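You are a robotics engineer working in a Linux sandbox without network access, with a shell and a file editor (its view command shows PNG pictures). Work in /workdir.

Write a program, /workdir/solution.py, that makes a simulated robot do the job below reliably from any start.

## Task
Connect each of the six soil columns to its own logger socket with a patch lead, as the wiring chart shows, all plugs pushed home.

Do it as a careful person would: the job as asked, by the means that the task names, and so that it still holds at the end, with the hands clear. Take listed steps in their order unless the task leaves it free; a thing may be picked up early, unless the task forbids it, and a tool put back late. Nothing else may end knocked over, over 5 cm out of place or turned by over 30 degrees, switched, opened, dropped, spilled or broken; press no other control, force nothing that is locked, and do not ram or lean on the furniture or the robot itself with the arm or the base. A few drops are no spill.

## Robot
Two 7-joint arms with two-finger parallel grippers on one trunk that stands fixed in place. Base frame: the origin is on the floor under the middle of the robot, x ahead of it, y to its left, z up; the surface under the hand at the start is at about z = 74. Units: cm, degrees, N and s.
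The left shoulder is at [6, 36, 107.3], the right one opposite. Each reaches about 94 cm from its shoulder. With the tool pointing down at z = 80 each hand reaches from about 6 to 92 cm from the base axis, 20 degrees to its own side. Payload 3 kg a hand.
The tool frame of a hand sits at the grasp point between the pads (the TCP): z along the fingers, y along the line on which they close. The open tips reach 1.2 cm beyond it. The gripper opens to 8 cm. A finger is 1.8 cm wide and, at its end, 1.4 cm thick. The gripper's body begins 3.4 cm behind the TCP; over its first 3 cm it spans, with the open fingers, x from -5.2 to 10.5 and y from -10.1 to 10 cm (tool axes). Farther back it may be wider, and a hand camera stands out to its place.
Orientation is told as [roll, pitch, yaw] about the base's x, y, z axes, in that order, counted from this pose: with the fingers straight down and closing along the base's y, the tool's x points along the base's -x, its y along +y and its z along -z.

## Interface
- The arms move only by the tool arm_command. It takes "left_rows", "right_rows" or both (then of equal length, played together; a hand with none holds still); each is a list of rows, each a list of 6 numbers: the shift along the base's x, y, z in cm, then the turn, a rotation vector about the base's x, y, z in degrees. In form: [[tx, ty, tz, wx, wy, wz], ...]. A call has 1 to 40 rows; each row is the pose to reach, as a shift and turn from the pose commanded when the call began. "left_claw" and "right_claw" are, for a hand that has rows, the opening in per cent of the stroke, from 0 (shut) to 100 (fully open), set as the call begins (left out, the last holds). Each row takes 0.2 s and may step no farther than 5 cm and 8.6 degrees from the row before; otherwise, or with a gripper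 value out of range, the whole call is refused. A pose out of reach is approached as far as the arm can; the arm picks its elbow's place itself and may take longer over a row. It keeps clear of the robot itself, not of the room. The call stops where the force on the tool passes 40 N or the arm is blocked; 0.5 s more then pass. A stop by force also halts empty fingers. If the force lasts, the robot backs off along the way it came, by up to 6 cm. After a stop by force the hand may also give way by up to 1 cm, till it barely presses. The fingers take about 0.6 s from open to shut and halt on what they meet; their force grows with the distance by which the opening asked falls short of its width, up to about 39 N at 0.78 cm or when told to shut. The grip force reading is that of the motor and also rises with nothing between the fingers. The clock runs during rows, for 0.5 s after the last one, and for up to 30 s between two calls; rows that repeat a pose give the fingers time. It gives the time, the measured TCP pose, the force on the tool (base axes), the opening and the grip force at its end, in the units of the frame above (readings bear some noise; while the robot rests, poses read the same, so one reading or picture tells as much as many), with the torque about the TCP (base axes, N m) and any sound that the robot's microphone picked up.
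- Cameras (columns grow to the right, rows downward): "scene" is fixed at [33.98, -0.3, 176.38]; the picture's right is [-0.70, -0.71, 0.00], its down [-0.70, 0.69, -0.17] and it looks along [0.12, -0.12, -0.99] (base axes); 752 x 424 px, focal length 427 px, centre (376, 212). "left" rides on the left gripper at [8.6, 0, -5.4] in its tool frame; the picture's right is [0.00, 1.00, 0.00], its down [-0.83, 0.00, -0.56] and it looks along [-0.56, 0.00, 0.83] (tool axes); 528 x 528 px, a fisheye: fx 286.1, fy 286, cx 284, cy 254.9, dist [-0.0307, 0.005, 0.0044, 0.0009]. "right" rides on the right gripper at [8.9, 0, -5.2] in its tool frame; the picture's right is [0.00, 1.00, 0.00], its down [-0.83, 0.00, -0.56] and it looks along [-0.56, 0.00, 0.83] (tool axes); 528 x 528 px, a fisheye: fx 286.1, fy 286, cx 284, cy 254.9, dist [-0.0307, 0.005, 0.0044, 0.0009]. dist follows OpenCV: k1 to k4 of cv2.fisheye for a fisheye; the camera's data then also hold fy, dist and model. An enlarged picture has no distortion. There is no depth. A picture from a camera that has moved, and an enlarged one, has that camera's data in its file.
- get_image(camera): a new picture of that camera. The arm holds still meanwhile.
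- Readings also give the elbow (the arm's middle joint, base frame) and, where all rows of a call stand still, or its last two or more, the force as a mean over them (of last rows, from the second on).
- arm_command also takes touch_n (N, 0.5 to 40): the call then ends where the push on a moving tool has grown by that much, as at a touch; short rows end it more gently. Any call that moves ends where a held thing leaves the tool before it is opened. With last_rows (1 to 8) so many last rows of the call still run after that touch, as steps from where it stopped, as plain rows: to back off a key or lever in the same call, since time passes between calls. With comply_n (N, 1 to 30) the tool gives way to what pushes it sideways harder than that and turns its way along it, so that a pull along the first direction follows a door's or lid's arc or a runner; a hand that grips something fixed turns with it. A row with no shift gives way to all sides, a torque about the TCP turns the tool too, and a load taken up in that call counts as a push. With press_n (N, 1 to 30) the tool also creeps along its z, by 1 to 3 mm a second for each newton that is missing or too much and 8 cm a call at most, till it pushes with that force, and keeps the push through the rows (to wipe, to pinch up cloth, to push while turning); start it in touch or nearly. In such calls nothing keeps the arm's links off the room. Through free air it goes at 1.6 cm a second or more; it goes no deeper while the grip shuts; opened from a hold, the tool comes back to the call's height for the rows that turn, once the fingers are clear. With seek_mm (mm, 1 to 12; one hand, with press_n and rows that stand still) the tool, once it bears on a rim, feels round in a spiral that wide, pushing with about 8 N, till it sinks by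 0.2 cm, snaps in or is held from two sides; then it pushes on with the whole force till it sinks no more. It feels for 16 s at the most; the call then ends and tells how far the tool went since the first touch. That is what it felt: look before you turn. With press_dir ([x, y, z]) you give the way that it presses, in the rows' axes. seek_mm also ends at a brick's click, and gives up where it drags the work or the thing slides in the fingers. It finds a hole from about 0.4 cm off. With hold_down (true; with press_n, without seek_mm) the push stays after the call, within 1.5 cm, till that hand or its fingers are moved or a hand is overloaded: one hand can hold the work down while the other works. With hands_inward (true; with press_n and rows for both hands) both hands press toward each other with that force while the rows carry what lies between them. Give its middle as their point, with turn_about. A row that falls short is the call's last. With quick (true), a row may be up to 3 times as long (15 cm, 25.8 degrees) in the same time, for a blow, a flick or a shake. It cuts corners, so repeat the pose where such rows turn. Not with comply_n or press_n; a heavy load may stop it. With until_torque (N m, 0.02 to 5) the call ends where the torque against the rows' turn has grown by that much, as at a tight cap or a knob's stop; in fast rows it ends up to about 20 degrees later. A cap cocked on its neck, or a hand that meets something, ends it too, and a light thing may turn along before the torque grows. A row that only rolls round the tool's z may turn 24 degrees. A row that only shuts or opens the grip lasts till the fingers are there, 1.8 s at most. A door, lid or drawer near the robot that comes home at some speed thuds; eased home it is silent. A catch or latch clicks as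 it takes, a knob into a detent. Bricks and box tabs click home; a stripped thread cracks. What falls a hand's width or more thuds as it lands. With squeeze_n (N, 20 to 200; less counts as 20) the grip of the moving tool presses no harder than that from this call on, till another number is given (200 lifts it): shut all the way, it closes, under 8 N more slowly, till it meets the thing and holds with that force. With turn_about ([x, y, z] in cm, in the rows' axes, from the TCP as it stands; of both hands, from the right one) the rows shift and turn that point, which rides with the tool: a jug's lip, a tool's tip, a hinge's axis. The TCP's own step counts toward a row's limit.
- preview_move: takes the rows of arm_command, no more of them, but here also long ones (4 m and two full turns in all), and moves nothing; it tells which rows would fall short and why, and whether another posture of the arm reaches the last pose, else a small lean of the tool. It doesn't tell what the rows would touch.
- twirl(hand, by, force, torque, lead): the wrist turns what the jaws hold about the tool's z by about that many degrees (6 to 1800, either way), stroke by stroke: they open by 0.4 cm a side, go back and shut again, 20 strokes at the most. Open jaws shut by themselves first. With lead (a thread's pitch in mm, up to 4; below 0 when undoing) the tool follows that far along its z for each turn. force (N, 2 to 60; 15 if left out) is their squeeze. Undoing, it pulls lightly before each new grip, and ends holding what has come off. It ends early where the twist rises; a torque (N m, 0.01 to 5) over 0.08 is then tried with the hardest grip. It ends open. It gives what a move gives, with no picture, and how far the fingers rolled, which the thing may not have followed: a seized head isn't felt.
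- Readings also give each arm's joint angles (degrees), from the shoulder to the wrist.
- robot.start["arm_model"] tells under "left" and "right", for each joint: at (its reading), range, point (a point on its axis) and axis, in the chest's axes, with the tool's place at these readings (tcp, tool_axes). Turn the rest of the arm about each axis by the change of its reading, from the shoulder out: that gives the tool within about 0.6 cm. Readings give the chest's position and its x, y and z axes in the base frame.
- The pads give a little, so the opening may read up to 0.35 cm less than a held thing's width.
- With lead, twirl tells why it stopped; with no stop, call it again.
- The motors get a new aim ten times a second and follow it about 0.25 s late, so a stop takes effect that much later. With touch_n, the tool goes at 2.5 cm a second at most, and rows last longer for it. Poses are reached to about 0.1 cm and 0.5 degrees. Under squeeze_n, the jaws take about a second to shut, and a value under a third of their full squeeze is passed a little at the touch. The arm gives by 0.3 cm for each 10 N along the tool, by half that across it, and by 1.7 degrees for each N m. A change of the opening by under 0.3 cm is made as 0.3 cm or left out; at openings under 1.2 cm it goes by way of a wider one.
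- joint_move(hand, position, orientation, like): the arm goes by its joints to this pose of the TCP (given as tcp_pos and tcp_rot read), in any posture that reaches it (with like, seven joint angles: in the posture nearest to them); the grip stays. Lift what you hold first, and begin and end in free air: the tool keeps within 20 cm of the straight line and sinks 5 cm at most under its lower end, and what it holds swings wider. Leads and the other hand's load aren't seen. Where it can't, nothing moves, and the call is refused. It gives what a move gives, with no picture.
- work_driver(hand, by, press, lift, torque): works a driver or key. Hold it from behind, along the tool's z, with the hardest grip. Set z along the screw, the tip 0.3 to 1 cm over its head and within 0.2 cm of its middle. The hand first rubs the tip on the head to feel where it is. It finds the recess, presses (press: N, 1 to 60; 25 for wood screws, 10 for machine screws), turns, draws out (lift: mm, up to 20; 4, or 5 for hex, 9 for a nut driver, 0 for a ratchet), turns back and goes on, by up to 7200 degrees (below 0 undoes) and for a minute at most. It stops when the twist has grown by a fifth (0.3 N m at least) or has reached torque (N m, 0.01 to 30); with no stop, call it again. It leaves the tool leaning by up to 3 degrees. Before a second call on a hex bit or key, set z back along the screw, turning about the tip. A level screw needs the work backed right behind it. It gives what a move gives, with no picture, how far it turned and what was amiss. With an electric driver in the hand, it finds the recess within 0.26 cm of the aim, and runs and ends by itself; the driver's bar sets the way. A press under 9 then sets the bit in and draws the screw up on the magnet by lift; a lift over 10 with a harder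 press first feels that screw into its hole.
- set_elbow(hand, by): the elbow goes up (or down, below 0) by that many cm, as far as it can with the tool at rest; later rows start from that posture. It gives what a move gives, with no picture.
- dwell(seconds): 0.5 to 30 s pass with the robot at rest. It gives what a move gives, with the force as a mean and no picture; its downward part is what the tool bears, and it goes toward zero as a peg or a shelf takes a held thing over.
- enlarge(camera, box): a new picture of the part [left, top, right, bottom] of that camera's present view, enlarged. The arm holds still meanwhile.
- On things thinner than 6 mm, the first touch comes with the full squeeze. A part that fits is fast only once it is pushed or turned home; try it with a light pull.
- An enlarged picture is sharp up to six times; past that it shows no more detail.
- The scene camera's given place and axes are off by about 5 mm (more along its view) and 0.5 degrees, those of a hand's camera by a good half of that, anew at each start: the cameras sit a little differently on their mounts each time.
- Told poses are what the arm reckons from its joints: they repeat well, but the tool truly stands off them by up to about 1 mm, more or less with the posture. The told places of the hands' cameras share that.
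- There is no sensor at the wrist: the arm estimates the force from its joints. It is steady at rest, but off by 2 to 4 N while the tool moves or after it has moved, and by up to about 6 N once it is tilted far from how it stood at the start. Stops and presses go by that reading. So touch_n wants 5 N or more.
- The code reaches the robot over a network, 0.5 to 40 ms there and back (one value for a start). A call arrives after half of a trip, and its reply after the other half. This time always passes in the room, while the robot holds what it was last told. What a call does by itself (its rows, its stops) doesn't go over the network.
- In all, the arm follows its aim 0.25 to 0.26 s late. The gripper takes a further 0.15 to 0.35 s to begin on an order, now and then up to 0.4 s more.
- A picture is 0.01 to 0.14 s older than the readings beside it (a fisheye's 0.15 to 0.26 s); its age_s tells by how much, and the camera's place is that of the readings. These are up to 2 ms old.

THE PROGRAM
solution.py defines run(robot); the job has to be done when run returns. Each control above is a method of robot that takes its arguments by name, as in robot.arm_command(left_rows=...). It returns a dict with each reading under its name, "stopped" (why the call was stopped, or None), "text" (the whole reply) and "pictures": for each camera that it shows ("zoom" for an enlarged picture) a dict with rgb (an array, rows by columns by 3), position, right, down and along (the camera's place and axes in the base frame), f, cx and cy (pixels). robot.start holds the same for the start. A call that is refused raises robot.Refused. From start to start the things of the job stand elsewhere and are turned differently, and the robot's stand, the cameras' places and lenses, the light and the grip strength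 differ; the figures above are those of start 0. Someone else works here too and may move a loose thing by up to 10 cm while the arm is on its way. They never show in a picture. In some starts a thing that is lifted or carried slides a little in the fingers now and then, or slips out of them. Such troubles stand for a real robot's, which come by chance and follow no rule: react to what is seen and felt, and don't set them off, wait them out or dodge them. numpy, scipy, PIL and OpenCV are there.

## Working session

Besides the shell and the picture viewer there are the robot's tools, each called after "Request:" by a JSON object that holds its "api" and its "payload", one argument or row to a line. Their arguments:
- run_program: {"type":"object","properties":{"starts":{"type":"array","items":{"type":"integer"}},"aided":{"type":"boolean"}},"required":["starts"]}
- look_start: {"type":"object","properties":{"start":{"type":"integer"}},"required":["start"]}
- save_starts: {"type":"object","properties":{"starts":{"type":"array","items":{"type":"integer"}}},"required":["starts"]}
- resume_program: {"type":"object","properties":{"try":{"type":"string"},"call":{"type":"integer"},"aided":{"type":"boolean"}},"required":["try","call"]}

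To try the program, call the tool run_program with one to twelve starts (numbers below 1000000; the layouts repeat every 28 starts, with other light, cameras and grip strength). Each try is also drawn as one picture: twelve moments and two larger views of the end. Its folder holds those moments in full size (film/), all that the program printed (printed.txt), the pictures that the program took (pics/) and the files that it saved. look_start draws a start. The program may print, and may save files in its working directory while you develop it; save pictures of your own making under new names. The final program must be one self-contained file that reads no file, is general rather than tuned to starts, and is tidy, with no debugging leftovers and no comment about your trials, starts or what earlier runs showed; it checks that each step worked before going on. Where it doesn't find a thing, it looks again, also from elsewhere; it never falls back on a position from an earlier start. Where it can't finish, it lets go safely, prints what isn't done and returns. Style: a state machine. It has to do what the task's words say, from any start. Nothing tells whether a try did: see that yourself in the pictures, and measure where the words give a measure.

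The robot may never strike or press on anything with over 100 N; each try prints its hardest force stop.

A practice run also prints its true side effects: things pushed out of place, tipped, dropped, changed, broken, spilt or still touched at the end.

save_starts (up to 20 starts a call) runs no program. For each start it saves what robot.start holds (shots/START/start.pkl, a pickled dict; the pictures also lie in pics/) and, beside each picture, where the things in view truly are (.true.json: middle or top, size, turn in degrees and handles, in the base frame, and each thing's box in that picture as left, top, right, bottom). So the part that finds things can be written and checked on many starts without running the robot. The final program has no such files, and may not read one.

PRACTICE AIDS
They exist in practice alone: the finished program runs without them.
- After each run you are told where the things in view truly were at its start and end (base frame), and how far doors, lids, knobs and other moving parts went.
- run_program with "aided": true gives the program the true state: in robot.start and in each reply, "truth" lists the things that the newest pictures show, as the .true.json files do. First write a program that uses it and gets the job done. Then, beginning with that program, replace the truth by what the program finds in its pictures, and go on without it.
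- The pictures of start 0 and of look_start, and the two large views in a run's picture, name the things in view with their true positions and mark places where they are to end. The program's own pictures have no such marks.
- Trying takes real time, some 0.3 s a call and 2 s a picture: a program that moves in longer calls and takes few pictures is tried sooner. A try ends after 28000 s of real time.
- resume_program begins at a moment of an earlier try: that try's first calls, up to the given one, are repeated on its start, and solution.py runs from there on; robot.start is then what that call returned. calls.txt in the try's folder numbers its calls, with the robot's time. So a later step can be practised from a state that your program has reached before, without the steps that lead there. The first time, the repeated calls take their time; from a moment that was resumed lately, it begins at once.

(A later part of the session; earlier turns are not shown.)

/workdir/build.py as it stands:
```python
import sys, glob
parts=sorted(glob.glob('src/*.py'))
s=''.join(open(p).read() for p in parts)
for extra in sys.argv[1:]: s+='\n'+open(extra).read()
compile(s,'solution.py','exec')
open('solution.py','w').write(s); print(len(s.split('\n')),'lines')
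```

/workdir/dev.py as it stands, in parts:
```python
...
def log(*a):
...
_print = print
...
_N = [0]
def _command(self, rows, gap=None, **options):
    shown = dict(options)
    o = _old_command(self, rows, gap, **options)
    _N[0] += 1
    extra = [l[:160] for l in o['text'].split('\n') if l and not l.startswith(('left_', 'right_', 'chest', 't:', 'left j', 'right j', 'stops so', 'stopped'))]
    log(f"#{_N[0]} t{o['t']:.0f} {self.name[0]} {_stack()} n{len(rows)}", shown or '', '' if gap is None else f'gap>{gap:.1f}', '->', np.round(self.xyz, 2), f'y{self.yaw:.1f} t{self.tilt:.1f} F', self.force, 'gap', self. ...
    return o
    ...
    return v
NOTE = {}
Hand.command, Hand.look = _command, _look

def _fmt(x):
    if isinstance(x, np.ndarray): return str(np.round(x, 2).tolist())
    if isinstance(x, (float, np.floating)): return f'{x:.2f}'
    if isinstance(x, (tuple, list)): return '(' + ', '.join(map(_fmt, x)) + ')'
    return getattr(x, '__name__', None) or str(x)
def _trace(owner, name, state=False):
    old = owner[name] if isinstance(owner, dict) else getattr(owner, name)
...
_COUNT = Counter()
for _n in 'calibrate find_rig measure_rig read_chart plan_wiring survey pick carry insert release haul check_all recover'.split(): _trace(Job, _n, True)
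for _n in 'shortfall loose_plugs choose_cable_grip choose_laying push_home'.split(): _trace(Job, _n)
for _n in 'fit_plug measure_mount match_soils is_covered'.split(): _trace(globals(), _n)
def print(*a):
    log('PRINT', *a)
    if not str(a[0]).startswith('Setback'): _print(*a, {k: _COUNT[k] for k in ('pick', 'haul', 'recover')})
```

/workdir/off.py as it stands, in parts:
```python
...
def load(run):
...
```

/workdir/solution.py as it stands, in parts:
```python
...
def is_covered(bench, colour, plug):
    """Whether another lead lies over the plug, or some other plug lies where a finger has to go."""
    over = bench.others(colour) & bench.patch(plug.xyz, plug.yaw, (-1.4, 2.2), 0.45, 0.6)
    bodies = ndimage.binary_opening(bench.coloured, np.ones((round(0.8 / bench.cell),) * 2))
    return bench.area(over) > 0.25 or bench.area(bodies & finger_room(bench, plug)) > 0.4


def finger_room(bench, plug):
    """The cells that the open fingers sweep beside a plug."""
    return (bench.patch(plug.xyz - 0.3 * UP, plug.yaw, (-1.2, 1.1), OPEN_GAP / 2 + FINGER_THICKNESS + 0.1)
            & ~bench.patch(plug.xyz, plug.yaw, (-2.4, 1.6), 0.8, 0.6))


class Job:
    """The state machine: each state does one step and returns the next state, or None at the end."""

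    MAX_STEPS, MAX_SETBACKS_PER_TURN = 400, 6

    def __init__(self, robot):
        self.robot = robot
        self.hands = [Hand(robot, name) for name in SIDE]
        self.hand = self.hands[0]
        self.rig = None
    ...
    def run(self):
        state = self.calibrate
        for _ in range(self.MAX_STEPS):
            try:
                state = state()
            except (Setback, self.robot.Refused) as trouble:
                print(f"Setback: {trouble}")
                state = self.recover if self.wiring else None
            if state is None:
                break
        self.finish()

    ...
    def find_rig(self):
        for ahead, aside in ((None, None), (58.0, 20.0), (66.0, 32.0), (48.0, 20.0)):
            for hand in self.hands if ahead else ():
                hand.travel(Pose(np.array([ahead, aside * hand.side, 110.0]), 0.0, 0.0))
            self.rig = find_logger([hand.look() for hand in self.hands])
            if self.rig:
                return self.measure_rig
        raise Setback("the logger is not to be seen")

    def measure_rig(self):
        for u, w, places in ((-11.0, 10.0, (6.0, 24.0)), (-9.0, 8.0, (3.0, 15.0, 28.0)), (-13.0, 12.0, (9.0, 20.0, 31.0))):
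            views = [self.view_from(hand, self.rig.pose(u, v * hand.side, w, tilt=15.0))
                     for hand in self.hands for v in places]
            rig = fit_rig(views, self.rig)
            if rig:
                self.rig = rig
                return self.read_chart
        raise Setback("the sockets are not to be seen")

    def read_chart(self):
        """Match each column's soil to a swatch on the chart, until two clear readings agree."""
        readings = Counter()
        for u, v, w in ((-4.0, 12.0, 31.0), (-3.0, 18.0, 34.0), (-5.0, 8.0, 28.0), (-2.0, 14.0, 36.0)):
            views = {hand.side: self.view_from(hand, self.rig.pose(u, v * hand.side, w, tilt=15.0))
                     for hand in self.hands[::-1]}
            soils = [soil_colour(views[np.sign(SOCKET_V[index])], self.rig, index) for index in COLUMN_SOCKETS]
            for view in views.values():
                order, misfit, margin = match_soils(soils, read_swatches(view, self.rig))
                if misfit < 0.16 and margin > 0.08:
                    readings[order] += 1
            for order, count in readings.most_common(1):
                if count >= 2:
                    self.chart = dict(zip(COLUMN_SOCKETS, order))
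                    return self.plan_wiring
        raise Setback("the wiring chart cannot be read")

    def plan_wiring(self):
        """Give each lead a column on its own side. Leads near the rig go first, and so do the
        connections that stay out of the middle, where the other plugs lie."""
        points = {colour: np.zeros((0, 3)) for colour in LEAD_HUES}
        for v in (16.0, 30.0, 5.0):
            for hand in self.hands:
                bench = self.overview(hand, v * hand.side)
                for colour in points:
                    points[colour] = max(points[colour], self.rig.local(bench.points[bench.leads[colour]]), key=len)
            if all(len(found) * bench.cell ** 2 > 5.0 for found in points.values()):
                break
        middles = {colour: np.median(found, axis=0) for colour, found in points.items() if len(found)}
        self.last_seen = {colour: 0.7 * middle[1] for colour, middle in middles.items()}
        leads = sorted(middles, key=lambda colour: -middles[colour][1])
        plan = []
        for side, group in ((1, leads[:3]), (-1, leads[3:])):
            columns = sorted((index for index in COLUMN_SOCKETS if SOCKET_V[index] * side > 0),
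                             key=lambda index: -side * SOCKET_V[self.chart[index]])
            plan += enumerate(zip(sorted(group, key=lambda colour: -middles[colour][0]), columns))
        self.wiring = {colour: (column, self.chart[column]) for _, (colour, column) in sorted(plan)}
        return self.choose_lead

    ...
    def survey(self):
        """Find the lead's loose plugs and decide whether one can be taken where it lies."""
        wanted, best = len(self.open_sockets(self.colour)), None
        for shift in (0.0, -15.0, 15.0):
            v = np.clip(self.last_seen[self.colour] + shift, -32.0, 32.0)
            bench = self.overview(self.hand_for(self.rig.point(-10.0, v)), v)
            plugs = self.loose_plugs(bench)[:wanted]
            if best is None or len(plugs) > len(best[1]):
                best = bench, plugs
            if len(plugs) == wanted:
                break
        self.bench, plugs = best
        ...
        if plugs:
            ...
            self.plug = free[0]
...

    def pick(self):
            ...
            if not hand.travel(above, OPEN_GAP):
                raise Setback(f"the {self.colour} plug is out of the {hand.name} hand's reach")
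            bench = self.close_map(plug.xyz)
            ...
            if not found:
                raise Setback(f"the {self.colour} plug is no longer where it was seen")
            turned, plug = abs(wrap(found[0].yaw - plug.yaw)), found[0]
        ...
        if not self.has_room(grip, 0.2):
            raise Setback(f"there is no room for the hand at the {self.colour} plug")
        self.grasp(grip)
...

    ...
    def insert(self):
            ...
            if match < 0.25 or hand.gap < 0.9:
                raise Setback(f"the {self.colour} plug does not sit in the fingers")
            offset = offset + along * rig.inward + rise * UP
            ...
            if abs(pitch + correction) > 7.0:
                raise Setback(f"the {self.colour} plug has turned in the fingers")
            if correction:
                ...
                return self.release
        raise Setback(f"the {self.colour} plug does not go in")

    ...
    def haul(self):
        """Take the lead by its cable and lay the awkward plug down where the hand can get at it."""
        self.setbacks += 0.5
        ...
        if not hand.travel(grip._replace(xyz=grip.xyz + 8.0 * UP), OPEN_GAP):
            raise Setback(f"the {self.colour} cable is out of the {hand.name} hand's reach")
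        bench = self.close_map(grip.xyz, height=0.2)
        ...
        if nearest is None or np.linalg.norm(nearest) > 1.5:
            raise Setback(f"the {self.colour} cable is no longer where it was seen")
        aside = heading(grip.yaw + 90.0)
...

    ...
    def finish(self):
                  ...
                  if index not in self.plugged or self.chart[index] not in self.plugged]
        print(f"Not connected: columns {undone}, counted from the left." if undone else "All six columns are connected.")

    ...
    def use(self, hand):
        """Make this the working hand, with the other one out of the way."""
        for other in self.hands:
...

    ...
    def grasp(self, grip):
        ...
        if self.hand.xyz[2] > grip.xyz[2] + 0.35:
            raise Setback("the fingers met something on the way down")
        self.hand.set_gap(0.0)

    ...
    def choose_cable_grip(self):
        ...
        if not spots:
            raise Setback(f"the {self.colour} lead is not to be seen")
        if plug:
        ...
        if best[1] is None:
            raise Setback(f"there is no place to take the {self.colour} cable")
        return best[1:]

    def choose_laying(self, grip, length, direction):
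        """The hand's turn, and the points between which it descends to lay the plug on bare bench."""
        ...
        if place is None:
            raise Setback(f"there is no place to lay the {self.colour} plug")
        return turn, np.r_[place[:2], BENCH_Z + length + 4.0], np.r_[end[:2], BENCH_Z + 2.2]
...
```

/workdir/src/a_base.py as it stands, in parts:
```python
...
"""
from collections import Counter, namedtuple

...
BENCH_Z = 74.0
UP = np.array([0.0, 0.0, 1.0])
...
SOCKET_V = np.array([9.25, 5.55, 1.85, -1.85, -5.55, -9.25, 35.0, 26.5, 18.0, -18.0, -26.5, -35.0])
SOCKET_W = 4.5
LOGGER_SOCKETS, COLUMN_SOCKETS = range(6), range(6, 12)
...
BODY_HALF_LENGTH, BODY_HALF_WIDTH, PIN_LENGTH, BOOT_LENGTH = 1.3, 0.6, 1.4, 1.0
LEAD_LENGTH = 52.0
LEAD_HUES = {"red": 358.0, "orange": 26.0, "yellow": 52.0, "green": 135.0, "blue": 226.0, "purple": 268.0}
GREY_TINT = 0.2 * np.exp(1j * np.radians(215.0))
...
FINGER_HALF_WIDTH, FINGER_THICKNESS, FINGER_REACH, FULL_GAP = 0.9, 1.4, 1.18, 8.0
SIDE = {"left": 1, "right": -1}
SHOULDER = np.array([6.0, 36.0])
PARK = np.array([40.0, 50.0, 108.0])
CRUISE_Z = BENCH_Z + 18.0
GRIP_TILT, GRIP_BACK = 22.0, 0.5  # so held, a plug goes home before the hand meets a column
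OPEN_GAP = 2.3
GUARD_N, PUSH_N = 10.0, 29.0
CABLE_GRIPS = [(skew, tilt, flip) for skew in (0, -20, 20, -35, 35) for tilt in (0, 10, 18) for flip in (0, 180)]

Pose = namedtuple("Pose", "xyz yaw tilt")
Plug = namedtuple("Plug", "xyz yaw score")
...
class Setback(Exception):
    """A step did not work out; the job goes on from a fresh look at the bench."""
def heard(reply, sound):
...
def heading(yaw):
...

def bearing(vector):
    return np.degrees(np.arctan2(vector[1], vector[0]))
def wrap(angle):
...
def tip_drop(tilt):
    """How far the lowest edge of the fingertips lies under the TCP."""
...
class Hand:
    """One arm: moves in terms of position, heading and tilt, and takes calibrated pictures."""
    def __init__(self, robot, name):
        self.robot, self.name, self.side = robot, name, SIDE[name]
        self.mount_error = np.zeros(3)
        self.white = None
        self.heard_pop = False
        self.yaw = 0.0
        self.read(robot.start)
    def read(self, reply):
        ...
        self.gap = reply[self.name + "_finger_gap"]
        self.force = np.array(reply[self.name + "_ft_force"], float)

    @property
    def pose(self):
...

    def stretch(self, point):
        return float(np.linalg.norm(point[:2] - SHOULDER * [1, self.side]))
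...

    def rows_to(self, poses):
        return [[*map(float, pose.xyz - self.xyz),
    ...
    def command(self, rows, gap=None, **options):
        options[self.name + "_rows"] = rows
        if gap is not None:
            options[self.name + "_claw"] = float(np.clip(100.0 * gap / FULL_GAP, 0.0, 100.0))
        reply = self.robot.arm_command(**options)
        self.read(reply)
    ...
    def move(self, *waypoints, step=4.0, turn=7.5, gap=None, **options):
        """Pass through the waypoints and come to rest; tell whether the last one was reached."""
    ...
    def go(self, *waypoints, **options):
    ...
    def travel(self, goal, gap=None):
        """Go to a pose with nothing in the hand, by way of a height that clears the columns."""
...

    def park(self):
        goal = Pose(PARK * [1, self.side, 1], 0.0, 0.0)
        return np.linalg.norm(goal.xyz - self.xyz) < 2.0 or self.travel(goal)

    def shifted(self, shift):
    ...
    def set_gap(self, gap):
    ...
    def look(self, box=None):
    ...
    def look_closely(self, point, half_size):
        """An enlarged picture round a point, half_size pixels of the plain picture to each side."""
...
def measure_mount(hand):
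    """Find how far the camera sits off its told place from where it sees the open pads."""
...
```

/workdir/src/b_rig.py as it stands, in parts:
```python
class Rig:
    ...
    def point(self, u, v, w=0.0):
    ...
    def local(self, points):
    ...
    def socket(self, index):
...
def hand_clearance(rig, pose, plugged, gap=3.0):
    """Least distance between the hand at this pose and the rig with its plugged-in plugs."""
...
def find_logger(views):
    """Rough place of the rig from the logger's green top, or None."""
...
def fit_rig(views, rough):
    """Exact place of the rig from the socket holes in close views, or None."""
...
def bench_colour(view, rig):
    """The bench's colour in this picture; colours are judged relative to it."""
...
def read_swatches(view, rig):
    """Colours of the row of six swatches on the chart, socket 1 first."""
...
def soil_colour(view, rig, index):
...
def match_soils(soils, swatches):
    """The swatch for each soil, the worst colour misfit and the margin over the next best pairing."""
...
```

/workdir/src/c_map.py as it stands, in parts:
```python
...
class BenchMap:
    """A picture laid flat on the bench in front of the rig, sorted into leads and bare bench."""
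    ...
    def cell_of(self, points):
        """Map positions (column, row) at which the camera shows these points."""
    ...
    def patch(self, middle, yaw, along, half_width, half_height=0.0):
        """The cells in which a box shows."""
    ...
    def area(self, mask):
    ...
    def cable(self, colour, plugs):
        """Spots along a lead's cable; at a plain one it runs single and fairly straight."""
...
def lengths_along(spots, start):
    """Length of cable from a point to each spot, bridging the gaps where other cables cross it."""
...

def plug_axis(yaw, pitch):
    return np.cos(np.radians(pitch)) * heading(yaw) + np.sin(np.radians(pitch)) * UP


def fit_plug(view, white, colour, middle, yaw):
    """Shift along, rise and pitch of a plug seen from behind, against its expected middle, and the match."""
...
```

View /workdir/v/a.png

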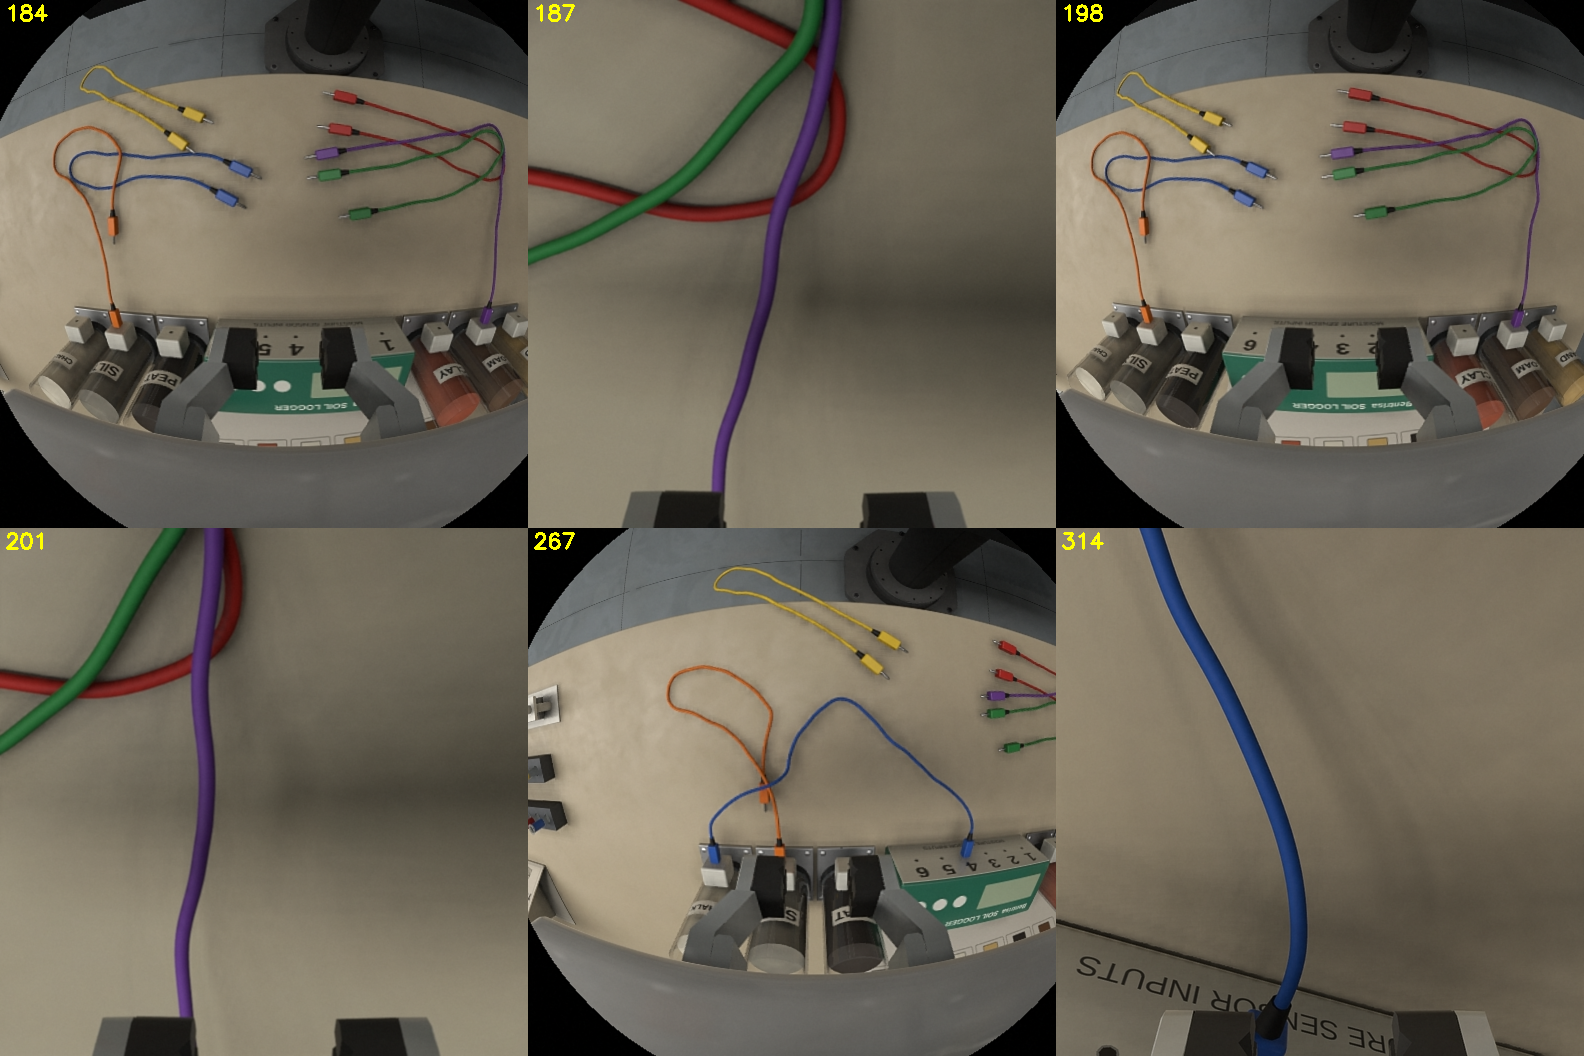

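```bash
cd /workdir && cp -r src src_old1 && python3 - <<'E'
import re
p='src/a_base.py'; s=open(p).read()
def rep(a,b):
    global s
    assert s.count(a)==1,(s.count(a),a)
    s=s.replace(a,b)
rep('''LEAD_LENGTH = 52.0
''','''SEATED_U = -0.97  # where that middle stands when the plug is home
LEAD_LENGTH = 52.0
''')
rep('''SHOULDER = np.array([6.0, 36.0])
''','''SHOULDER = np.array([6.0, 36.0, 107.3])
WRIST_BACK, WRIST_OFFSET, ARM_LENGTH, OUT_OF_REACH = 20.7, 8.8, 69.5, 200.0
NATURAL_POSTURE = [0.0, 10.0, 0.0, 115.0, 0.0, 65.0, 0.0]
''')
rep('''GRIP_TILT, GRIP_BACK = 22.0, 0.5  # so held, a plug goes home before the hand meets a column
OPEN_GAP = 2.3
GUARD_N, PUSH_N = 10.0, 29.0
CABLE_GRIPS = [(skew, tilt, flip) for skew in (0, -20, 20, -35, 35) for tilt in (0, 10, 18) for flip in (0, 180)]
''','''GRIP_TILT, GRIP_BACK = 20.0, 0.95  # so held, a plug goes home before the hand meets the rig
OPEN_GAP = 2.3
GUARD_N, PUSH_N = 10.0, 29.0
''')
rep('''        self.mount_error = np.zeros(3)
''','''        self.shoulder = SHOULDER * [1, self.side, 1]
        self.mount_error = np.zeros(3)
''')
rep('''        self.force = np.array(reply[self.name + "_ft_force"], float)
''','''        self.force = np.array(reply[self.name + "_ft_force"], float)
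        self.joints = reply[self.name + "_joint angles"]
''')
a=s.index('    def stretch(self, point):'); b=s.index('    def rows_to(')
s=s[:a]+'''    def twist(self, pose):
        """How far the heading of a pose lies from the middle of the wrist's range."""
        return wrap(pose.yaw - bearing(pose.xyz - self.shoulder) + 45.0 * self.side)

    def unwound(self, pose):
        """The same pose with its heading inside the range that the wrist can turn through."""
        middle = bearing(pose.xyz - self.shoulder) - 45.0 * self.side
        return pose._replace(yaw=middle + self.twist(pose))

    def strain(self, *poses):
        """How awkward the worst of these poses is: the arm's extension, plus penalties."""
        def strain_at(pose):
            along = plug_axis(pose.yaw, pose.tilt - 90.0)
            arm = pose.xyz - WRIST_BACK * along - self.shoulder
            extension = np.hypot(arm @ along, np.linalg.norm(arm - (arm @ along) * along) - WRIST_OFFSET)
            twist = self.twist(pose) * self.side
            folded = twist > 0.0 and pose.tilt > 5.0 and np.linalg.norm((pose.xyz - self.shoulder)[:2]) < 46.0
            return max(extension, 50.0) + 0.3 * max(abs(twist) - 110.0, 0.0) + 25.0 * folded + OUT_OF_REACH * (extension > ARM_LENGTH)

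        return max(map(strain_at, poses))

'''+s[b:]
rep('''    def park(self):
        goal = Pose(PARK * [1, self.side, 1], 0.0, 0.0)
        return np.linalg.norm(goal.xyz - self.xyz) < 2.0 or self.travel(goal)
''','''    def straighten(self, pose):
        """Go by the joints to a pose high over the bench, which puts a wandering elbow back."""
        self.read(self.robot.joint_move(hand=self.name, position=pose.xyz.tolist(), like=NATURAL_POSTURE,
                                        orientation=[0.0, -float(pose.tilt), float(wrap(pose.yaw))]))
        self.yaw = wrap(self.yaw)

    def retire(self, pose):
        """Travel to a pose high over the bench and end there in the arm's natural posture."""
        arrived = np.linalg.norm(pose.xyz - self.xyz) < 0.5 and abs(pose.yaw - self.yaw) < 3.0 or self.travel(pose)
        if not arrived or max(abs(self.joints[2]), abs(self.joints[4])) > 40.0:
            self.straighten(pose)

    def park(self):
        self.retire(Pose(PARK * [1, self.side, 1], 0.0, 0.0))
''')
rep('''def bearing(vector):''','''def plug_axis(yaw, pitch):
    return np.cos(np.radians(pitch)) * heading(yaw) + np.sin(np.radians(pitch)) * UP


def bearing(vector):''')
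s=s.replace('plug_axis','direction')
open(p,'w').write(s)

p='src/c_map.py'; s=open(p).read()
rep('''def plug_axis(yaw, pitch):
    return np.cos(np.radians(pitch)) * heading(yaw) + np.sin(np.radians(pitch)) * UP


''','')
s=s.replace('plug_axis','direction')
open(p,'w').write(s)
E
cat > src/d_job.py <<'E'


def grip_pose(plug, lift=0.15):
    """The hand's pose that takes a plug with the fingertips that far over its underside."""
    rise = tip_drop(GRIP_TILT) + lift - BODY_HALF_WIDTH
    return Pose(plug.xyz - GRIP_BACK * heading(plug.yaw) + rise * UP, plug.yaw, GRIP_TILT)


def cable_gap(skew):
    """The opening that fits over a cable which runs at this angle to the fingers' faces."""
    return 1.4 + 2.0 * FINGER_HALF_WIDTH * np.tan(np.radians(abs(skew)))


def finger_room(bench, plug):
    """The cells that the open fingers sweep beside a plug."""
    return (bench.patch(plug.xyz - 0.3 * UP, plug.yaw, (-1.6, 0.6), OPEN_GAP / 2 + FINGER_THICKNESS + 0.1)
            & ~bench.patch(plug.xyz, plug.yaw, (-2.4, 1.6), 0.8, 0.6))


def is_covered(bench, colour, plug):
    """Whether another lead lies over the plug, or some other plug lies where a finger has to go."""
    over = bench.others(colour) & bench.patch(plug.xyz, plug.yaw, (-1.4, 2.2), 0.45, 0.6)
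    bodies = ndimage.binary_opening(bench.coloured, np.ones((round(0.8 / bench.cell),) * 2))
    return bench.area(over) > 0.25 or bench.area(bodies & finger_room(bench, plug)) > 0.4


class Job:
    """The state machine: each state does one step and returns the next state, or None at the end."""

    MAX_STEPS, MAX_SETBACKS_PER_TURN, MAX_RESEATS = 320, 6, 3

    def __init__(self, robot):
        self.robot = robot
        self.hands = [Hand(robot, name) for name in SIDE]
        self.hand = self.hands[0]
        self.rig = None
        self.chart = {}  # column's socket -> logger socket
        self.wiring = {}  # lead's colour -> its two sockets, in working order
        self.plugged = {}  # socket -> colour of the plug that sits in it
        self.proud = {}  # socket -> how far its plug stands short of home
        self.reseats = Counter()
        self.last_seen = {}  # lead's colour -> where along the bench it lay
        self.colour = self.socket = self.plug = self.bench = None
        self.misses = Counter()  # hand -> its failed picks since the plug was last moved
        self.bad_spots = []
        self.setbacks = 0

    def run(self):
        state = self.calibrate
        for _ in range(self.MAX_STEPS):
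            try:
                state = state()
            except (Setback, self.robot.Refused) as trouble:
                print(f"Setback: {trouble}")
                state = self.recover if self.wiring else None
            if state is None:
                break
        self.finish()

    # Getting to know the rig

    def calibrate(self):
        for hand in self.hands:
            for shift in ([0, 0, 0], [-12, 0, 3], [0, 10 * hand.side, 0], [-8, 0, -8]):
                hand.move(hand.shifted(shift), gap=FULL_GAP)
                error, share = measure_mount(hand)
                if share > 0.55:
                    hand.mount_error = error
                    break
        return self.find_rig

    def find_rig(self):
        for ahead, aside in ((None, None), (58.0, 20.0), (66.0, 32.0), (48.0, 20.0)):
            for hand in self.hands if ahead else ():
                hand.travel(Pose(np.array([ahead, aside * hand.side, 110.0]), 0.0, 0.0))
            self.rig = find_logger([hand.look() for hand in self.hands])
            if self.rig:
                return self.measure_rig
        raise Setback("the logger is not to be seen")

    def measure_rig(self):
        for u, w, places in ((-11.0, 10.0, (6.0, 24.0)), (-9.0, 8.0, (3.0, 15.0, 28.0)), (-13.0, 12.0, (9.0, 20.0, 31.0))):
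            views = [self.view_from(hand, self.rig.pose(u, v * hand.side, w, tilt=15.0))
                     for hand in self.hands for v in places]
            rig = fit_rig(views, self.rig)
            if rig:
                self.rig = rig
                return self.read_chart
        raise Setback("the sockets are not to be seen")

    def read_chart(self):
        """Match each column's soil to a swatch on the chart, until two clear readings agree."""
        readings = Counter()
        for u, v, w in ((-4.0, 12.0, 31.0), (-3.0, 18.0, 34.0), (-5.0, 8.0, 28.0), (-2.0, 14.0, 36.0)):
            views = {hand.side: self.view_from(hand, self.rig.pose(u, v * hand.side, w, tilt=15.0))
                     for hand in self.hands[::-1]}
            soils = [soil_colour(views[np.sign(SOCKET_V[index])], self.rig, index) for index in COLUMN_SOCKETS]
            for view in views.values():
                order, misfit, margin = match_soils(soils, read_swatches(view, self.rig))
                if misfit < 0.16 and margin > 0.08:
                    readings[order] += 1
            for order, count in readings.most_common(1):
                if count >= 2:
                    self.chart = dict(zip(COLUMN_SOCKETS, order))
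                    return self.plan_wiring
        raise Setback("the wiring chart cannot be read")

    def plan_wiring(self):
        """Give each lead a column on its own side. Leads near the rig go first, and so do the
        connections that stay out of the middle, where the other plugs lie."""
        points = {colour: np.zeros((0, 3)) for colour in LEAD_HUES}
        for v in (16.0, 30.0, 5.0):
            for hand in self.hands:
                bench = self.overview(v * hand.side, hand)
                for colour in points:
                    points[colour] = max(points[colour], self.rig.local(bench.points[bench.leads[colour]]), key=len)
            if all(len(found) * bench.cell ** 2 > 5.0 for found in points.values()):
                break
        middles = {colour: np.median(found, axis=0) for colour, found in points.items() if len(found)}
        self.last_seen = {colour: 0.7 * middle[1] for colour, middle in middles.items()}
        leads = sorted(middles, key=lambda colour: -middles[colour][1])
        plan = []
        for side, group in ((1, leads[:3]), (-1, leads[3:])):
            columns = sorted((index for index in COLUMN_SOCKETS if SOCKET_V[index] * side > 0),
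                             key=lambda index: -side * SOCKET_V[self.chart[index]])
            plan += enumerate(zip(sorted(group, key=lambda colour: -middles[colour][0]), columns))
        self.wiring = {colour: (column, self.chart[column]) for _, (colour, column) in sorted(plan)}
        return self.choose_lead

    # Connecting a lead

    def choose_lead(self):
        if any(hand.heard_pop for hand in self.hands):
            self.inspect(self.plugged)
        for index in self.proud:
            if self.reseats[index] < self.MAX_RESEATS:
                self.colour, self.socket = self.plugged[index], index
                return self.reseat
        if self.setbacks >= self.MAX_SETBACKS_PER_TURN:
            self.wiring[self.colour] = self.wiring.pop(self.colour)
            self.start_afresh()
        for colour in self.wiring:
            if self.open_sockets(colour):
                self.colour, self.socket = colour, self.open_sockets(colour)[0]
                return self.survey
        return self.check_all

    def survey(self):
        """Find the lead's loose plugs and decide whether one can be taken where it lies."""
        wanted, best = len(self.open_sockets(self.colour)), None
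        for shift in (0.0, -15.0, 15.0):
            bench = self.overview(np.clip(self.last_seen[self.colour] + shift, -32.0, 32.0))
            plugs = self.loose_plugs(bench)[:wanted]
            if best is None or len(plugs) > len(best[1]):
                best = bench, plugs
            if len(plugs) == wanted:
                break
        self.bench, plugs = best
        if plugs:
            self.last_seen[self.colour] = np.mean([self.rig.local(plug.xyz)[1] for plug in plugs])
        else:
            self.inspect({self.socket: self.colour})
            if self.socket in self.plugged:
                return self.choose_lead
        plugs.sort(key=lambda plug: -self.rig.local(plug.xyz)[0])
        cramped = [plug for plug in plugs if not self.has_room(grip_pose(plug), 0.7)]
        free = [plug for plug in plugs if not is_covered(self.bench, self.colour, plug)
                and self.hand_for(grip_pose(plug), self.home_pose(self.socket))]
        if free and not cramped and sum(self.misses.values()) < 2:
            self.plug = free[0]
            return self.pick
        self.plug = (cramped or plugs or [None])[0]
        return self.haul

    def pick(self):
        plug = self.plug
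        hand = self.use(self.hand_for(grip_pose(plug), self.home_pose(self.socket)))
        self.misses[hand] += 1
        for _ in range(3):
            if not hand.travel(hand.unwound(Pose(plug.xyz + 8.0 * UP, plug.yaw, GRIP_TILT)), OPEN_GAP):
                raise Setback(f"the {self.colour} plug is out of the {hand.name} hand's reach")
            bench = self.close_map(plug.xyz)
            found = [other for other in self.loose_plugs(bench) if np.linalg.norm(other.xyz - plug.xyz) < 2.5]
            if not found:
                raise Setback(f"the {self.colour} plug is no longer where it was seen")
            turned, plug = abs(wrap(found[0].yaw - plug.yaw)), found[0]
            if turned < 20.0:
                break
        cluttered = bench.area(bench.coloured & finger_room(bench, plug)) > 0.1
        grip = grip_pose(plug, 0.48 if cluttered else 0.15)._replace(yaw=hand.yaw + wrap(plug.yaw - hand.yaw))
        if not self.has_room(grip, 0.2):
            raise Setback(f"there is no room for the hand at the {self.colour} plug")
        self.grasp(grip, "plug", (0.95, 1.3))
        return self.carry

    def carry(self):
        hand, rig = self.hand, self.rig
        u, v, _ = rig.local(hand.xyz)
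        hand.go(hand.shifted(4.0 * UP), Pose(rig.point(min(u, -12.0), v, 10.0), hand.yaw, GRIP_TILT),
                rig.pose(-11.0, SOCKET_V[self.socket], 10.0, tilt=GRIP_TILT),
                rig.pose(-7.5, SOCKET_V[self.socket], 9.5, tilt=GRIP_TILT), touch_n=GUARD_N)
        return self.insert

    def insert(self):
        """See how the plug sits in the fingers, level it, and feel its pin into the hole."""
        hand, rig, hole = self.hand, self.rig, self.rig.socket(self.socket)
        offset = GRIP_BACK * rig.inward - (tip_drop(GRIP_TILT) + 0.25 - BODY_HALF_WIDTH) * UP
        tilt = GRIP_TILT
        for _ in range(4):
            hand.go(Pose(hole - 5.0 * rig.inward - offset, rig.yaw, tilt), step=2.0, touch_n=GUARD_N)
            view = hand.look_closely(hand.xyz + offset, 55)
            (along, rise, pitch), match = fit_plug(view, hand.white, self.colour, hand.xyz + offset, hand.yaw)
            if match < 0.25 or hand.gap < 0.9:
                raise Setback(f"the {self.colour} plug does not sit in the fingers")
            offset = offset + along * rig.inward + rise * UP
            correction = np.clip(tilt - pitch, 15.0, 34.0) - tilt if abs(pitch) > 4.0 else 0.0
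            if abs(pitch + correction) > 7.0:
                raise Setback(f"the {self.colour} plug has turned in the fingers")
            if abs(correction) > 1.0:
                tilt += correction
                offset = Rotation.from_rotvec(-correction * rig.leftward, degrees=True).apply(offset)
                continue
            to_tip = offset + (BODY_HALF_LENGTH + PIN_LENGTH) * direction(rig.yaw, pitch)
            hand.go(Pose(hole - 0.7 * rig.inward - to_tip, rig.yaw, tilt), step=1.0, touch_n=GUARD_N)
            if heard(hand.command([[0.0] * 6] * 5, press_n=PUSH_N, press_dir=rig.inward.tolist(), seek_mm=6), "snap"):
                return self.release
            if rig.local(hand.xyz + to_tip)[0] > 0.5:
                return self.push_home
        raise Setback(f"the {self.colour} plug does not go in")

    def push_home(self):
        """Push on in short steps until the plug snaps home or the arm's force limit stops it; then ease off."""
        hand, step = self.hand, 0.08 * self.rig.inward
        aim = hand.xyz
        for count in (15, 4, 4, 4):
            reply = hand.command([[*(step * (k + 1)).tolist(), 0.0, 0.0, 0.0] for k in range(count)])
            aim = aim + step * count
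            if reply["stopped"]:
                return self.release
            if heard(reply, "snap"):
                break
        hand.command([[*(hand.xyz - aim).tolist(), 0.0, 0.0, 0.0]] * 3)
        return self.release

    def release(self):
        self.plugged[self.socket] = self.colour
        self.let_go()
        self.inspect({self.socket: self.colour})
        if self.socket not in self.plugged:
            raise Setback(f"the {self.colour} plug did not stay in its socket")
        self.start_afresh()
        return self.choose_lead

    def reseat(self):
        """Take hold again of a plug that stands short of home."""
        self.reseats[self.socket] += 1
        grip = self.home_pose(self.socket, self.proud[self.socket])
        hand = self.use(self.hand_for(grip) or self.hand)
        if not hand.travel(grip._replace(xyz=grip.xyz + 6.0 * UP), OPEN_GAP):
            raise Setback(f"the {self.colour} plug is out of the {hand.name} hand's reach")
        self.grasp(grip, "plug", (0.95, 1.3))
        return self.push_home

    def haul(self):
        """Take the lead by its cable and lay the awkward plug down where the hand can get at it."""
        self.setbacks += 0.5
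        hand, grip, gap, length = self.choose_cable_grip()
        self.bad_spots.append(grip.xyz)
        self.use(hand)
        start, end = self.choose_laying(grip, length)
        if not hand.travel(grip._replace(xyz=grip.xyz + 8.0 * UP), gap):
            raise Setback(f"the {self.colour} cable is out of the {hand.name} hand's reach")
        bench = self.close_map(grip.xyz, height=0.2)
        offsets = [(spot.xyz - grip.xyz) * [1, 1, 0] for spot in bench.cable(self.colour, [])]
        nearest = min(offsets, key=np.linalg.norm, default=None)
        if nearest is None or np.linalg.norm(nearest) > 1.5:
            raise Setback(f"the {self.colour} cable is no longer where it was seen")
        self.grasp(grip._replace(xyz=grip.xyz + nearest), "cable", (0.1, 0.6))
        u, v, _ = self.rig.local(hand.xyz)
        hand.go(hand.shifted(4.0 * UP), Pose(self.rig.point(min(u, -12.0), v, 8.0), grip.yaw, grip.tilt), start,
                touch_n=GUARD_N)
        hand.move(end, touch_n=GUARD_N)
        self.let_go()
        self.misses.clear()
        self.last_seen[self.colour] = self.rig.local(start.xyz)[1]
        return self.choose_lead

    # Checking and ending

    def check_all(self):
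        self.inspect(self.plugged)
        work_left = any(map(self.open_sockets, self.wiring)) or any(self.reseats[index] < self.MAX_RESEATS for index in self.proud)
        return self.choose_lead if work_left else None

    def recover(self):
        self.setbacks += 1
        self.let_go()
        return self.choose_lead

    def finish(self):
        for step in ([self.let_go] if self.rig else []) + [hand.park for hand in self.hands]:
            try:
                step()
            except self.robot.Refused as trouble:
                print(f"Setback: {trouble}")
        home = self.plugged.keys() - self.proud.keys()
        undone = [index - 5 for index in COLUMN_SOCKETS if not {index, self.chart.get(index)} <= home]
        print(f"Not connected: columns {undone}, counted from the left." if undone else "All six columns are connected.")

    # Helpers

    def start_afresh(self):
        self.setbacks, self.bad_spots = 0, []
        self.misses.clear()

    def open_sockets(self, colour):
        return [index for index in self.wiring[colour] if index not in self.plugged]

    def tethers(self):
        """The sockets that hold the present lead."""
        return [index for index, colour in self.plugged.items() if colour == self.colour]

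    def home_pose(self, index, short=0.0):
        """The hand's pose that holds a plug in this socket, that far short of home."""
        return grip_pose(Plug(self.rig.point(SEATED_U - short, SOCKET_V[index], SOCKET_W), self.rig.yaw, 1.0))

    def has_room(self, pose, margin):
        return hand_clearance(self.rig, pose, self.plugged) > margin

    def hand_for(self, *poses, bias=6.0):
        """The hand that gets to all these poses most easily, with a bias to the working one; or None."""
        able = [hand for hand in self.hands if hand.strain(*poses) < OUT_OF_REACH]
        return min(able, default=None,
                   key=lambda hand: hand.strain(*poses) + 15.0 * self.misses[hand] - bias * (hand is self.hand))

    def use(self, hand):
        """Make this the working hand, with the other one out of the way."""
        for other in self.hands:
            if other is not hand:
                other.park()
        self.hand = hand
        return hand

    def view_from(self, hand, pose):
        self.use(hand).travel(pose)
        return hand.look()

    def overview(self, v, hand=None):
        pose = self.rig.pose(-14.0, v, 26.0, tilt=-15.0)
        hand = self.use(hand or self.hand_for(pose, bias=20.0) or self.hand)
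        hand.retire(pose)
        view = hand.look()
        hand.white = bench_colour(view, self.rig)
        return BenchMap(view, self.rig, hand.white, (-33.0, 0.3), (max(v - 36.0, -52.0), min(v + 36.0, 52.0)), 0.1)

    def close_map(self, point, height=BODY_HALF_WIDTH):
        u, v, _ = self.rig.local(point)
        view = self.hand.look_closely(self.rig.point(u, v, height), 110)
        return BenchMap(view, self.rig, self.hand.white, (u - 5.0, min(u + 5.0, 1.0)), (v - 5.0, v + 5.0), 0.05, height)

    def loose_plugs(self, bench):
        seated = [bench.cell_of(self.rig.point(SEATED_U, SOCKET_V[index], SOCKET_W)) for index in self.tethers()]
        return [plug for plug in bench.plugs(self.colour)
                if all(np.linalg.norm(bench.cell_of(plug.xyz) - cell) * bench.cell > 2.0 for cell in seated)]

    def grasp(self, grip, part, widths):
        hand = self.hand
        hand.go(grip._replace(xyz=grip.xyz + 3.0 * UP))
        hand.move(grip, step=0.5, touch_n=7.0)
        if hand.xyz[2] > grip.xyz[2] + 0.35:
            raise Setback("the fingers met something on the way down")
        hand.set_gap(0.0)
        if not widths[0] < hand.gap < widths[1]:
            raise Setback(f"the fingers closed to {hand.gap} cm, not on the {self.colour} {part} alone")

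    def let_go(self):
        """Lay down whatever the working hand carries, open the fingers and lift them."""
        hand = self.hand
        u, v, w = self.rig.local(hand.xyz)
        if 0.1 < hand.gap < 1.3 and w > 3.0 and self.socket not in self.plugged:
            hand.move(Pose(self.rig.point(min(u, -14.0), v, w), hand.yaw, hand.tilt), touch_n=GUARD_N)
            hand.move(Pose(np.r_[hand.xyz[:2], BENCH_Z + tip_drop(hand.tilt) + 0.6], hand.yaw, hand.tilt), touch_n=GUARD_N)
        if hand.gap < 1.3:
            hand.set_gap(OPEN_GAP)
        if hand.xyz[2] < BENCH_Z + 10.0:
            hand.move(hand.shifted(8.0 * UP), step=2.0)

    def inspect(self, expected):
        """Look at these sockets from above and note whether the expected plugs are in them and home."""
        for index, colour in sorted(expected.items(), key=lambda item: -SOCKET_V[item[0]] * self.hand.side):
            shortfall = self.shortfall(index, colour)
            self.plugged.pop(index, None)
            self.proud.pop(index, None)
            if shortfall is not None:
                self.plugged[index] = colour
                if shortfall > 0.2:
                    self.proud[index] = shortfall
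        if expected is self.plugged:
            for hand in self.hands:
                hand.heard_pop = False

    def shortfall(self, index, colour):
        """How far the plug in this socket stands short of home, or None if no such plug shows there."""
        middle = self.rig.point(SEATED_U, SOCKET_V[index], SOCKET_W)
        for u, aside in ((-5.0, 0.0), (-4.0, 4.0), (-4.0, -4.0)):
            pose = self.rig.pose(u, SOCKET_V[index] + aside, 18.0)
            hand = self.use(self.hand_for(pose, bias=40.0) or self.hand)
            hand.travel(pose)
            view = hand.look_closely(middle, 60)
            bench = BenchMap(view, self.rig, hand.white, (-6.0, 1.0), SOCKET_V[index] + np.array([-2.5, 2.5]), 0.05, SOCKET_W)
            for plug in bench.plugs(colour):
                along, across, _ = (middle - plug.xyz) @ self.rig.axes
                if abs(across) < 0.5 and abs(wrap(plug.yaw - self.rig.yaw)) < 15.0 and -0.4 < along < 1.7:
                    return along
        return None

    def choose_cable_grip(self):
        """Hand, pose and opening that take the cable near the awkward plug, and the cable's length between."""
        bench, plug = self.bench, self.plug
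        spots = bench.cable(self.colour, self.loose_plugs(bench))
        if not spots:
            raise Setback(f"the {self.colour} lead is not to be seen")
        if plug:
            lengths = BODY_HALF_LENGTH + BOOT_LENGTH + lengths_along(spots, plug.xyz - 2.5 * heading(plug.yaw))
        else:
            lengths = lengths_along(spots, self.rig.socket((self.tethers() or [self.socket])[0]))
            lengths = lengths[lengths < LEAD_LENGTH + 10.0].max(initial=0.0) + 5.0 - lengths
        others, best = bench.others(self.colour), (np.inf,)
        for index in np.argsort(lengths):
            spot, length = spots[index], lengths[index]
            toll = length + 3.0 * max(length - 18.0, 0.0) * len(self.tethers())
            toll += 12.0 * sum(np.linalg.norm((spot.xyz - bad)[:2]) < 2.0 for bad in self.bad_spots)
            if toll > best[0] or not spot.plain or length < 4.0 or self.rig.local(spot.xyz)[0] < -30.0:
                continue
            clutter = others | bench.leads[self.colour] & ~bench.patch(spot.xyz, spot.yaw, (-2.5, 2.5), 0.9)
            for skew in (0.0, -20.0, 20.0, -35.0, 35.0):
                room = bench.patch(spot.xyz, spot.yaw + skew, (-1.0, 1.0), cable_gap(skew) / 2 + FINGER_THICKNESS)
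                cost = toll + 0.15 * abs(skew) + 25.0 * bench.area(room & clutter)
                for tilt, flip, hand in product((0.0, 10.0, 18.0), (0.0, 180.0), self.hands):
                    if cost + 0.2 * tilt < best[0]:
                        xyz = np.r_[spot.xyz[:2], BENCH_Z + tip_drop(tilt) + 0.03]
                        pose = hand.unwound(Pose(xyz, spot.yaw + skew + flip, tilt))
                        total = cost + 0.2 * tilt + 0.4 * (hand.strain(pose) - 50.0) + 0.02 * abs(hand.twist(pose))
                        if total < best[0] and hand.strain(pose) < OUT_OF_REACH and self.has_room(pose, 0.6):
                            best = total, hand, pose, cable_gap(skew), length
        if len(best) == 1:
            raise Setback(f"there is no place to take the {self.colour} cable")
        return best[1:]

    def choose_laying(self, grip, length):
        """The poses between which the working hand descends to lay the dangling plug on bare bench."""
        bench, rig, hand = self.bench, self.rig, self.hand
        length = min(length, 27.0)
        trailing = grip.yaw if self.plug is None else bearing(self.plug.xyz - grip.xyz)
        room = ndimage.distance_transform_edt(bench.seen & ~bench.others(self.colour)) * bench.cell
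        home, best = self.home_pose(self.socket), (np.inf,)
        for row, column, yaw in product(range(round(7.0 / bench.cell), round(26.0 / bench.cell), round(1.5 / bench.cell)),
                                        range(0, room.shape[1], round(2.0 / bench.cell)),
                                        rig.yaw + np.arange(-90.0, 91.0, 15.0)):
            place, turn = bench.points[row, column], wrap(yaw - trailing)
            start = Pose(np.r_[place[:2], BENCH_Z + length + 4.0], grip.yaw + turn, 0.0)
            end = Pose(np.r_[(place - length * heading(yaw))[:2], BENCH_Z + 2.2], start.yaw, 0.0)
            span = max((np.linalg.norm(pose.xyz - rig.socket(index)) for index in self.tethers() for pose in (start, end)),
                       default=0.0)
            cost = (0.06 * np.linalg.norm(end.xyz - grip.xyz) + 0.012 * abs(turn) - min(room[row, column], 5.0)
                    + max(span + length + 8.0 - LEAD_LENGTH, 0.0))
            u, v, _ = rig.local(end.xyz)
            if cost < best[0] and u > -29.0 and max(abs(v), abs(rig.local(place)[1])) < 39.0:
                pick = grip_pose(Plug(place, yaw, 1.0))
                cost += 0.1 * (min(other.strain(pick, home) for other in self.hands) + hand.strain(start, end) - 100.0)
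                if (cost < best[0] and hand.strain(start, end) < OUT_OF_REACH and self.has_room(end, 2.0)
                        and abs(hand.twist(grip) + turn) < 160.0 and self.has_room(pick, 2.0 + 0.15 * length)):
                    best = cost, start, end
        if len(best) == 1:
            raise Setback(f"there is no place to lay the {self.colour} plug")
        return best[1:]


def run(robot):
    Job(robot).run()
E
sed -i 's/^from collections import Counter, namedtuple/from collections import Counter, namedtuple\nfrom itertools import product/' src/a_base.py
python3 - <<'E'
p='/workdir/dev.py'; s=open(p).read()
s=s.replace("'calibrate find_rig measure_rig read_chart plan_wiring survey pick carry insert release haul check_all recover'","'calibrate find_rig measure_rig read_chart plan_wiring survey pick carry insert push_home release reseat haul check_all recover'")
s=s.replace("'shortfall loose_plugs choose_cable_grip choose_laying push_home'","'shortfall loose_plugs choose_cable_grip choose_laying'")
s=s.replace("return getattr(x, '__name__', None) or str(x)","return getattr(x, '__name__', None) or getattr(x, 'name', None) or str(x)")
s=s.replace("""'gap', self.gap, (o['stopped'] or '')[:90], extra or '')""","""'gap', self.gap, (o['stopped'] or '')[:70], extra or '', 'SNAP' * heard(o, 'snap'), 'POP' * heard(o, 'pop'))""")
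s=s.replace("NOTE = {}\n","""NOTE = {}
_old_straighten = Hand.straighten
def _straighten(self, pose):
    before = np.round(self.joints).astype(int).tolist()
    _N[0] += 1
    _old_straighten(self, pose)
    log(f"#{_N[0]} straighten {self.name[0]}", before, '->', np.round(self.joints).astype(int).tolist())
Hand.straighten = _straighten
""")
s=s.replace("""    if not str(a[0]).startswith('Setback'): _print(*a, {k: _COUNT[k] for k in ('pick', 'haul', 'recover')})""","""    if not str(a[0]).startswith('Setback'): _print(*a, {k: _COUNT[k] for k in ('pick', 'haul', 'push_home', 'reseat', 'recover')})
_old_choose = Job.choose_lead
def _choose(self):
    if _COUNT['recover'] >= 10 or _COUNT['haul'] >= 16:
        log('DEV ABORT')
        return None
    return _old_choose(self)
Job.choose_lead = _choose""")
open(p,'w').write(s)
E
python3 build.py dev.py && python3 - <<'E'
exec(open('/workdir/off.py').read())
s=pickle.load(open('/workdir/shots/0/start.pkl','rb'))
class R: start=s
h=Hand(R,'right')
for x,y,yaw,t in ((75,10,0,20),(75,5,0,20),(65,20,0,20),(85,-36,0,0),(89,-36,0,20),(42,-38,-40,20),(42,-20,90,20),(55,10,-90,20)):
    p=Pose(np.array([x,y,79.5]),yaw,t); print(x,y,yaw,round(np.hypot(x-6,y+36),1),round(h.strain(p),1),round(h.twist(p)),h.unwound(p).yaw)
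E
```

```text
1246 lines
75 10 0 82.9 269.5 -79 0.0
75 5 0 80.3 66.7 -76 0.0
65 20 0 81.3 68.6 -89 0.0
85 -36 0 79.0 270.6 -45 0.0
89 -36 0 83.0 68.6 -45 0.0
42 -38 -40 36.1 75.0 -82 -40.0
42 -20 90 39.4 50.0 21 90.0
55 10 -90 67.2 84.5 -178 -90.0
```

```bash
cd /workdir && python3 - <<'E'
p='src/a_base.py'; s=open(p).read()
def rep(a,b):
    global s
    assert s.count(a)==1,(s.count(a),a)
    s=s.replace(a,b)
rep('''        self.heard_pop = False
        self.yaw''','''        self.shut = self.heard_pop = False
        self.yaw''')
rep('''        if gap is not None:
''','''        if gap is not None:
            self.shut = gap == 0.0
''')
open(p,'w').write(s)
p='src/d_job.py'; s=open(p).read()
rep('''        if 0.1 < hand.gap < 1.3 and w > 3.0 and self.socket not in self.plugged:''','''        if hand.shut and hand.gap > 0.1 and w > 3.0 and self.socket not in self.plugged:''')
rep('''        if hand.gap < 1.3:
            hand.set_gap(OPEN_GAP)''','''        if hand.shut:
            hand.set_gap(max(OPEN_GAP, hand.gap + 0.8))''')
open(p,'w').write(s)
E
python3 build.py dev.py
```

```text
1247 lines
```

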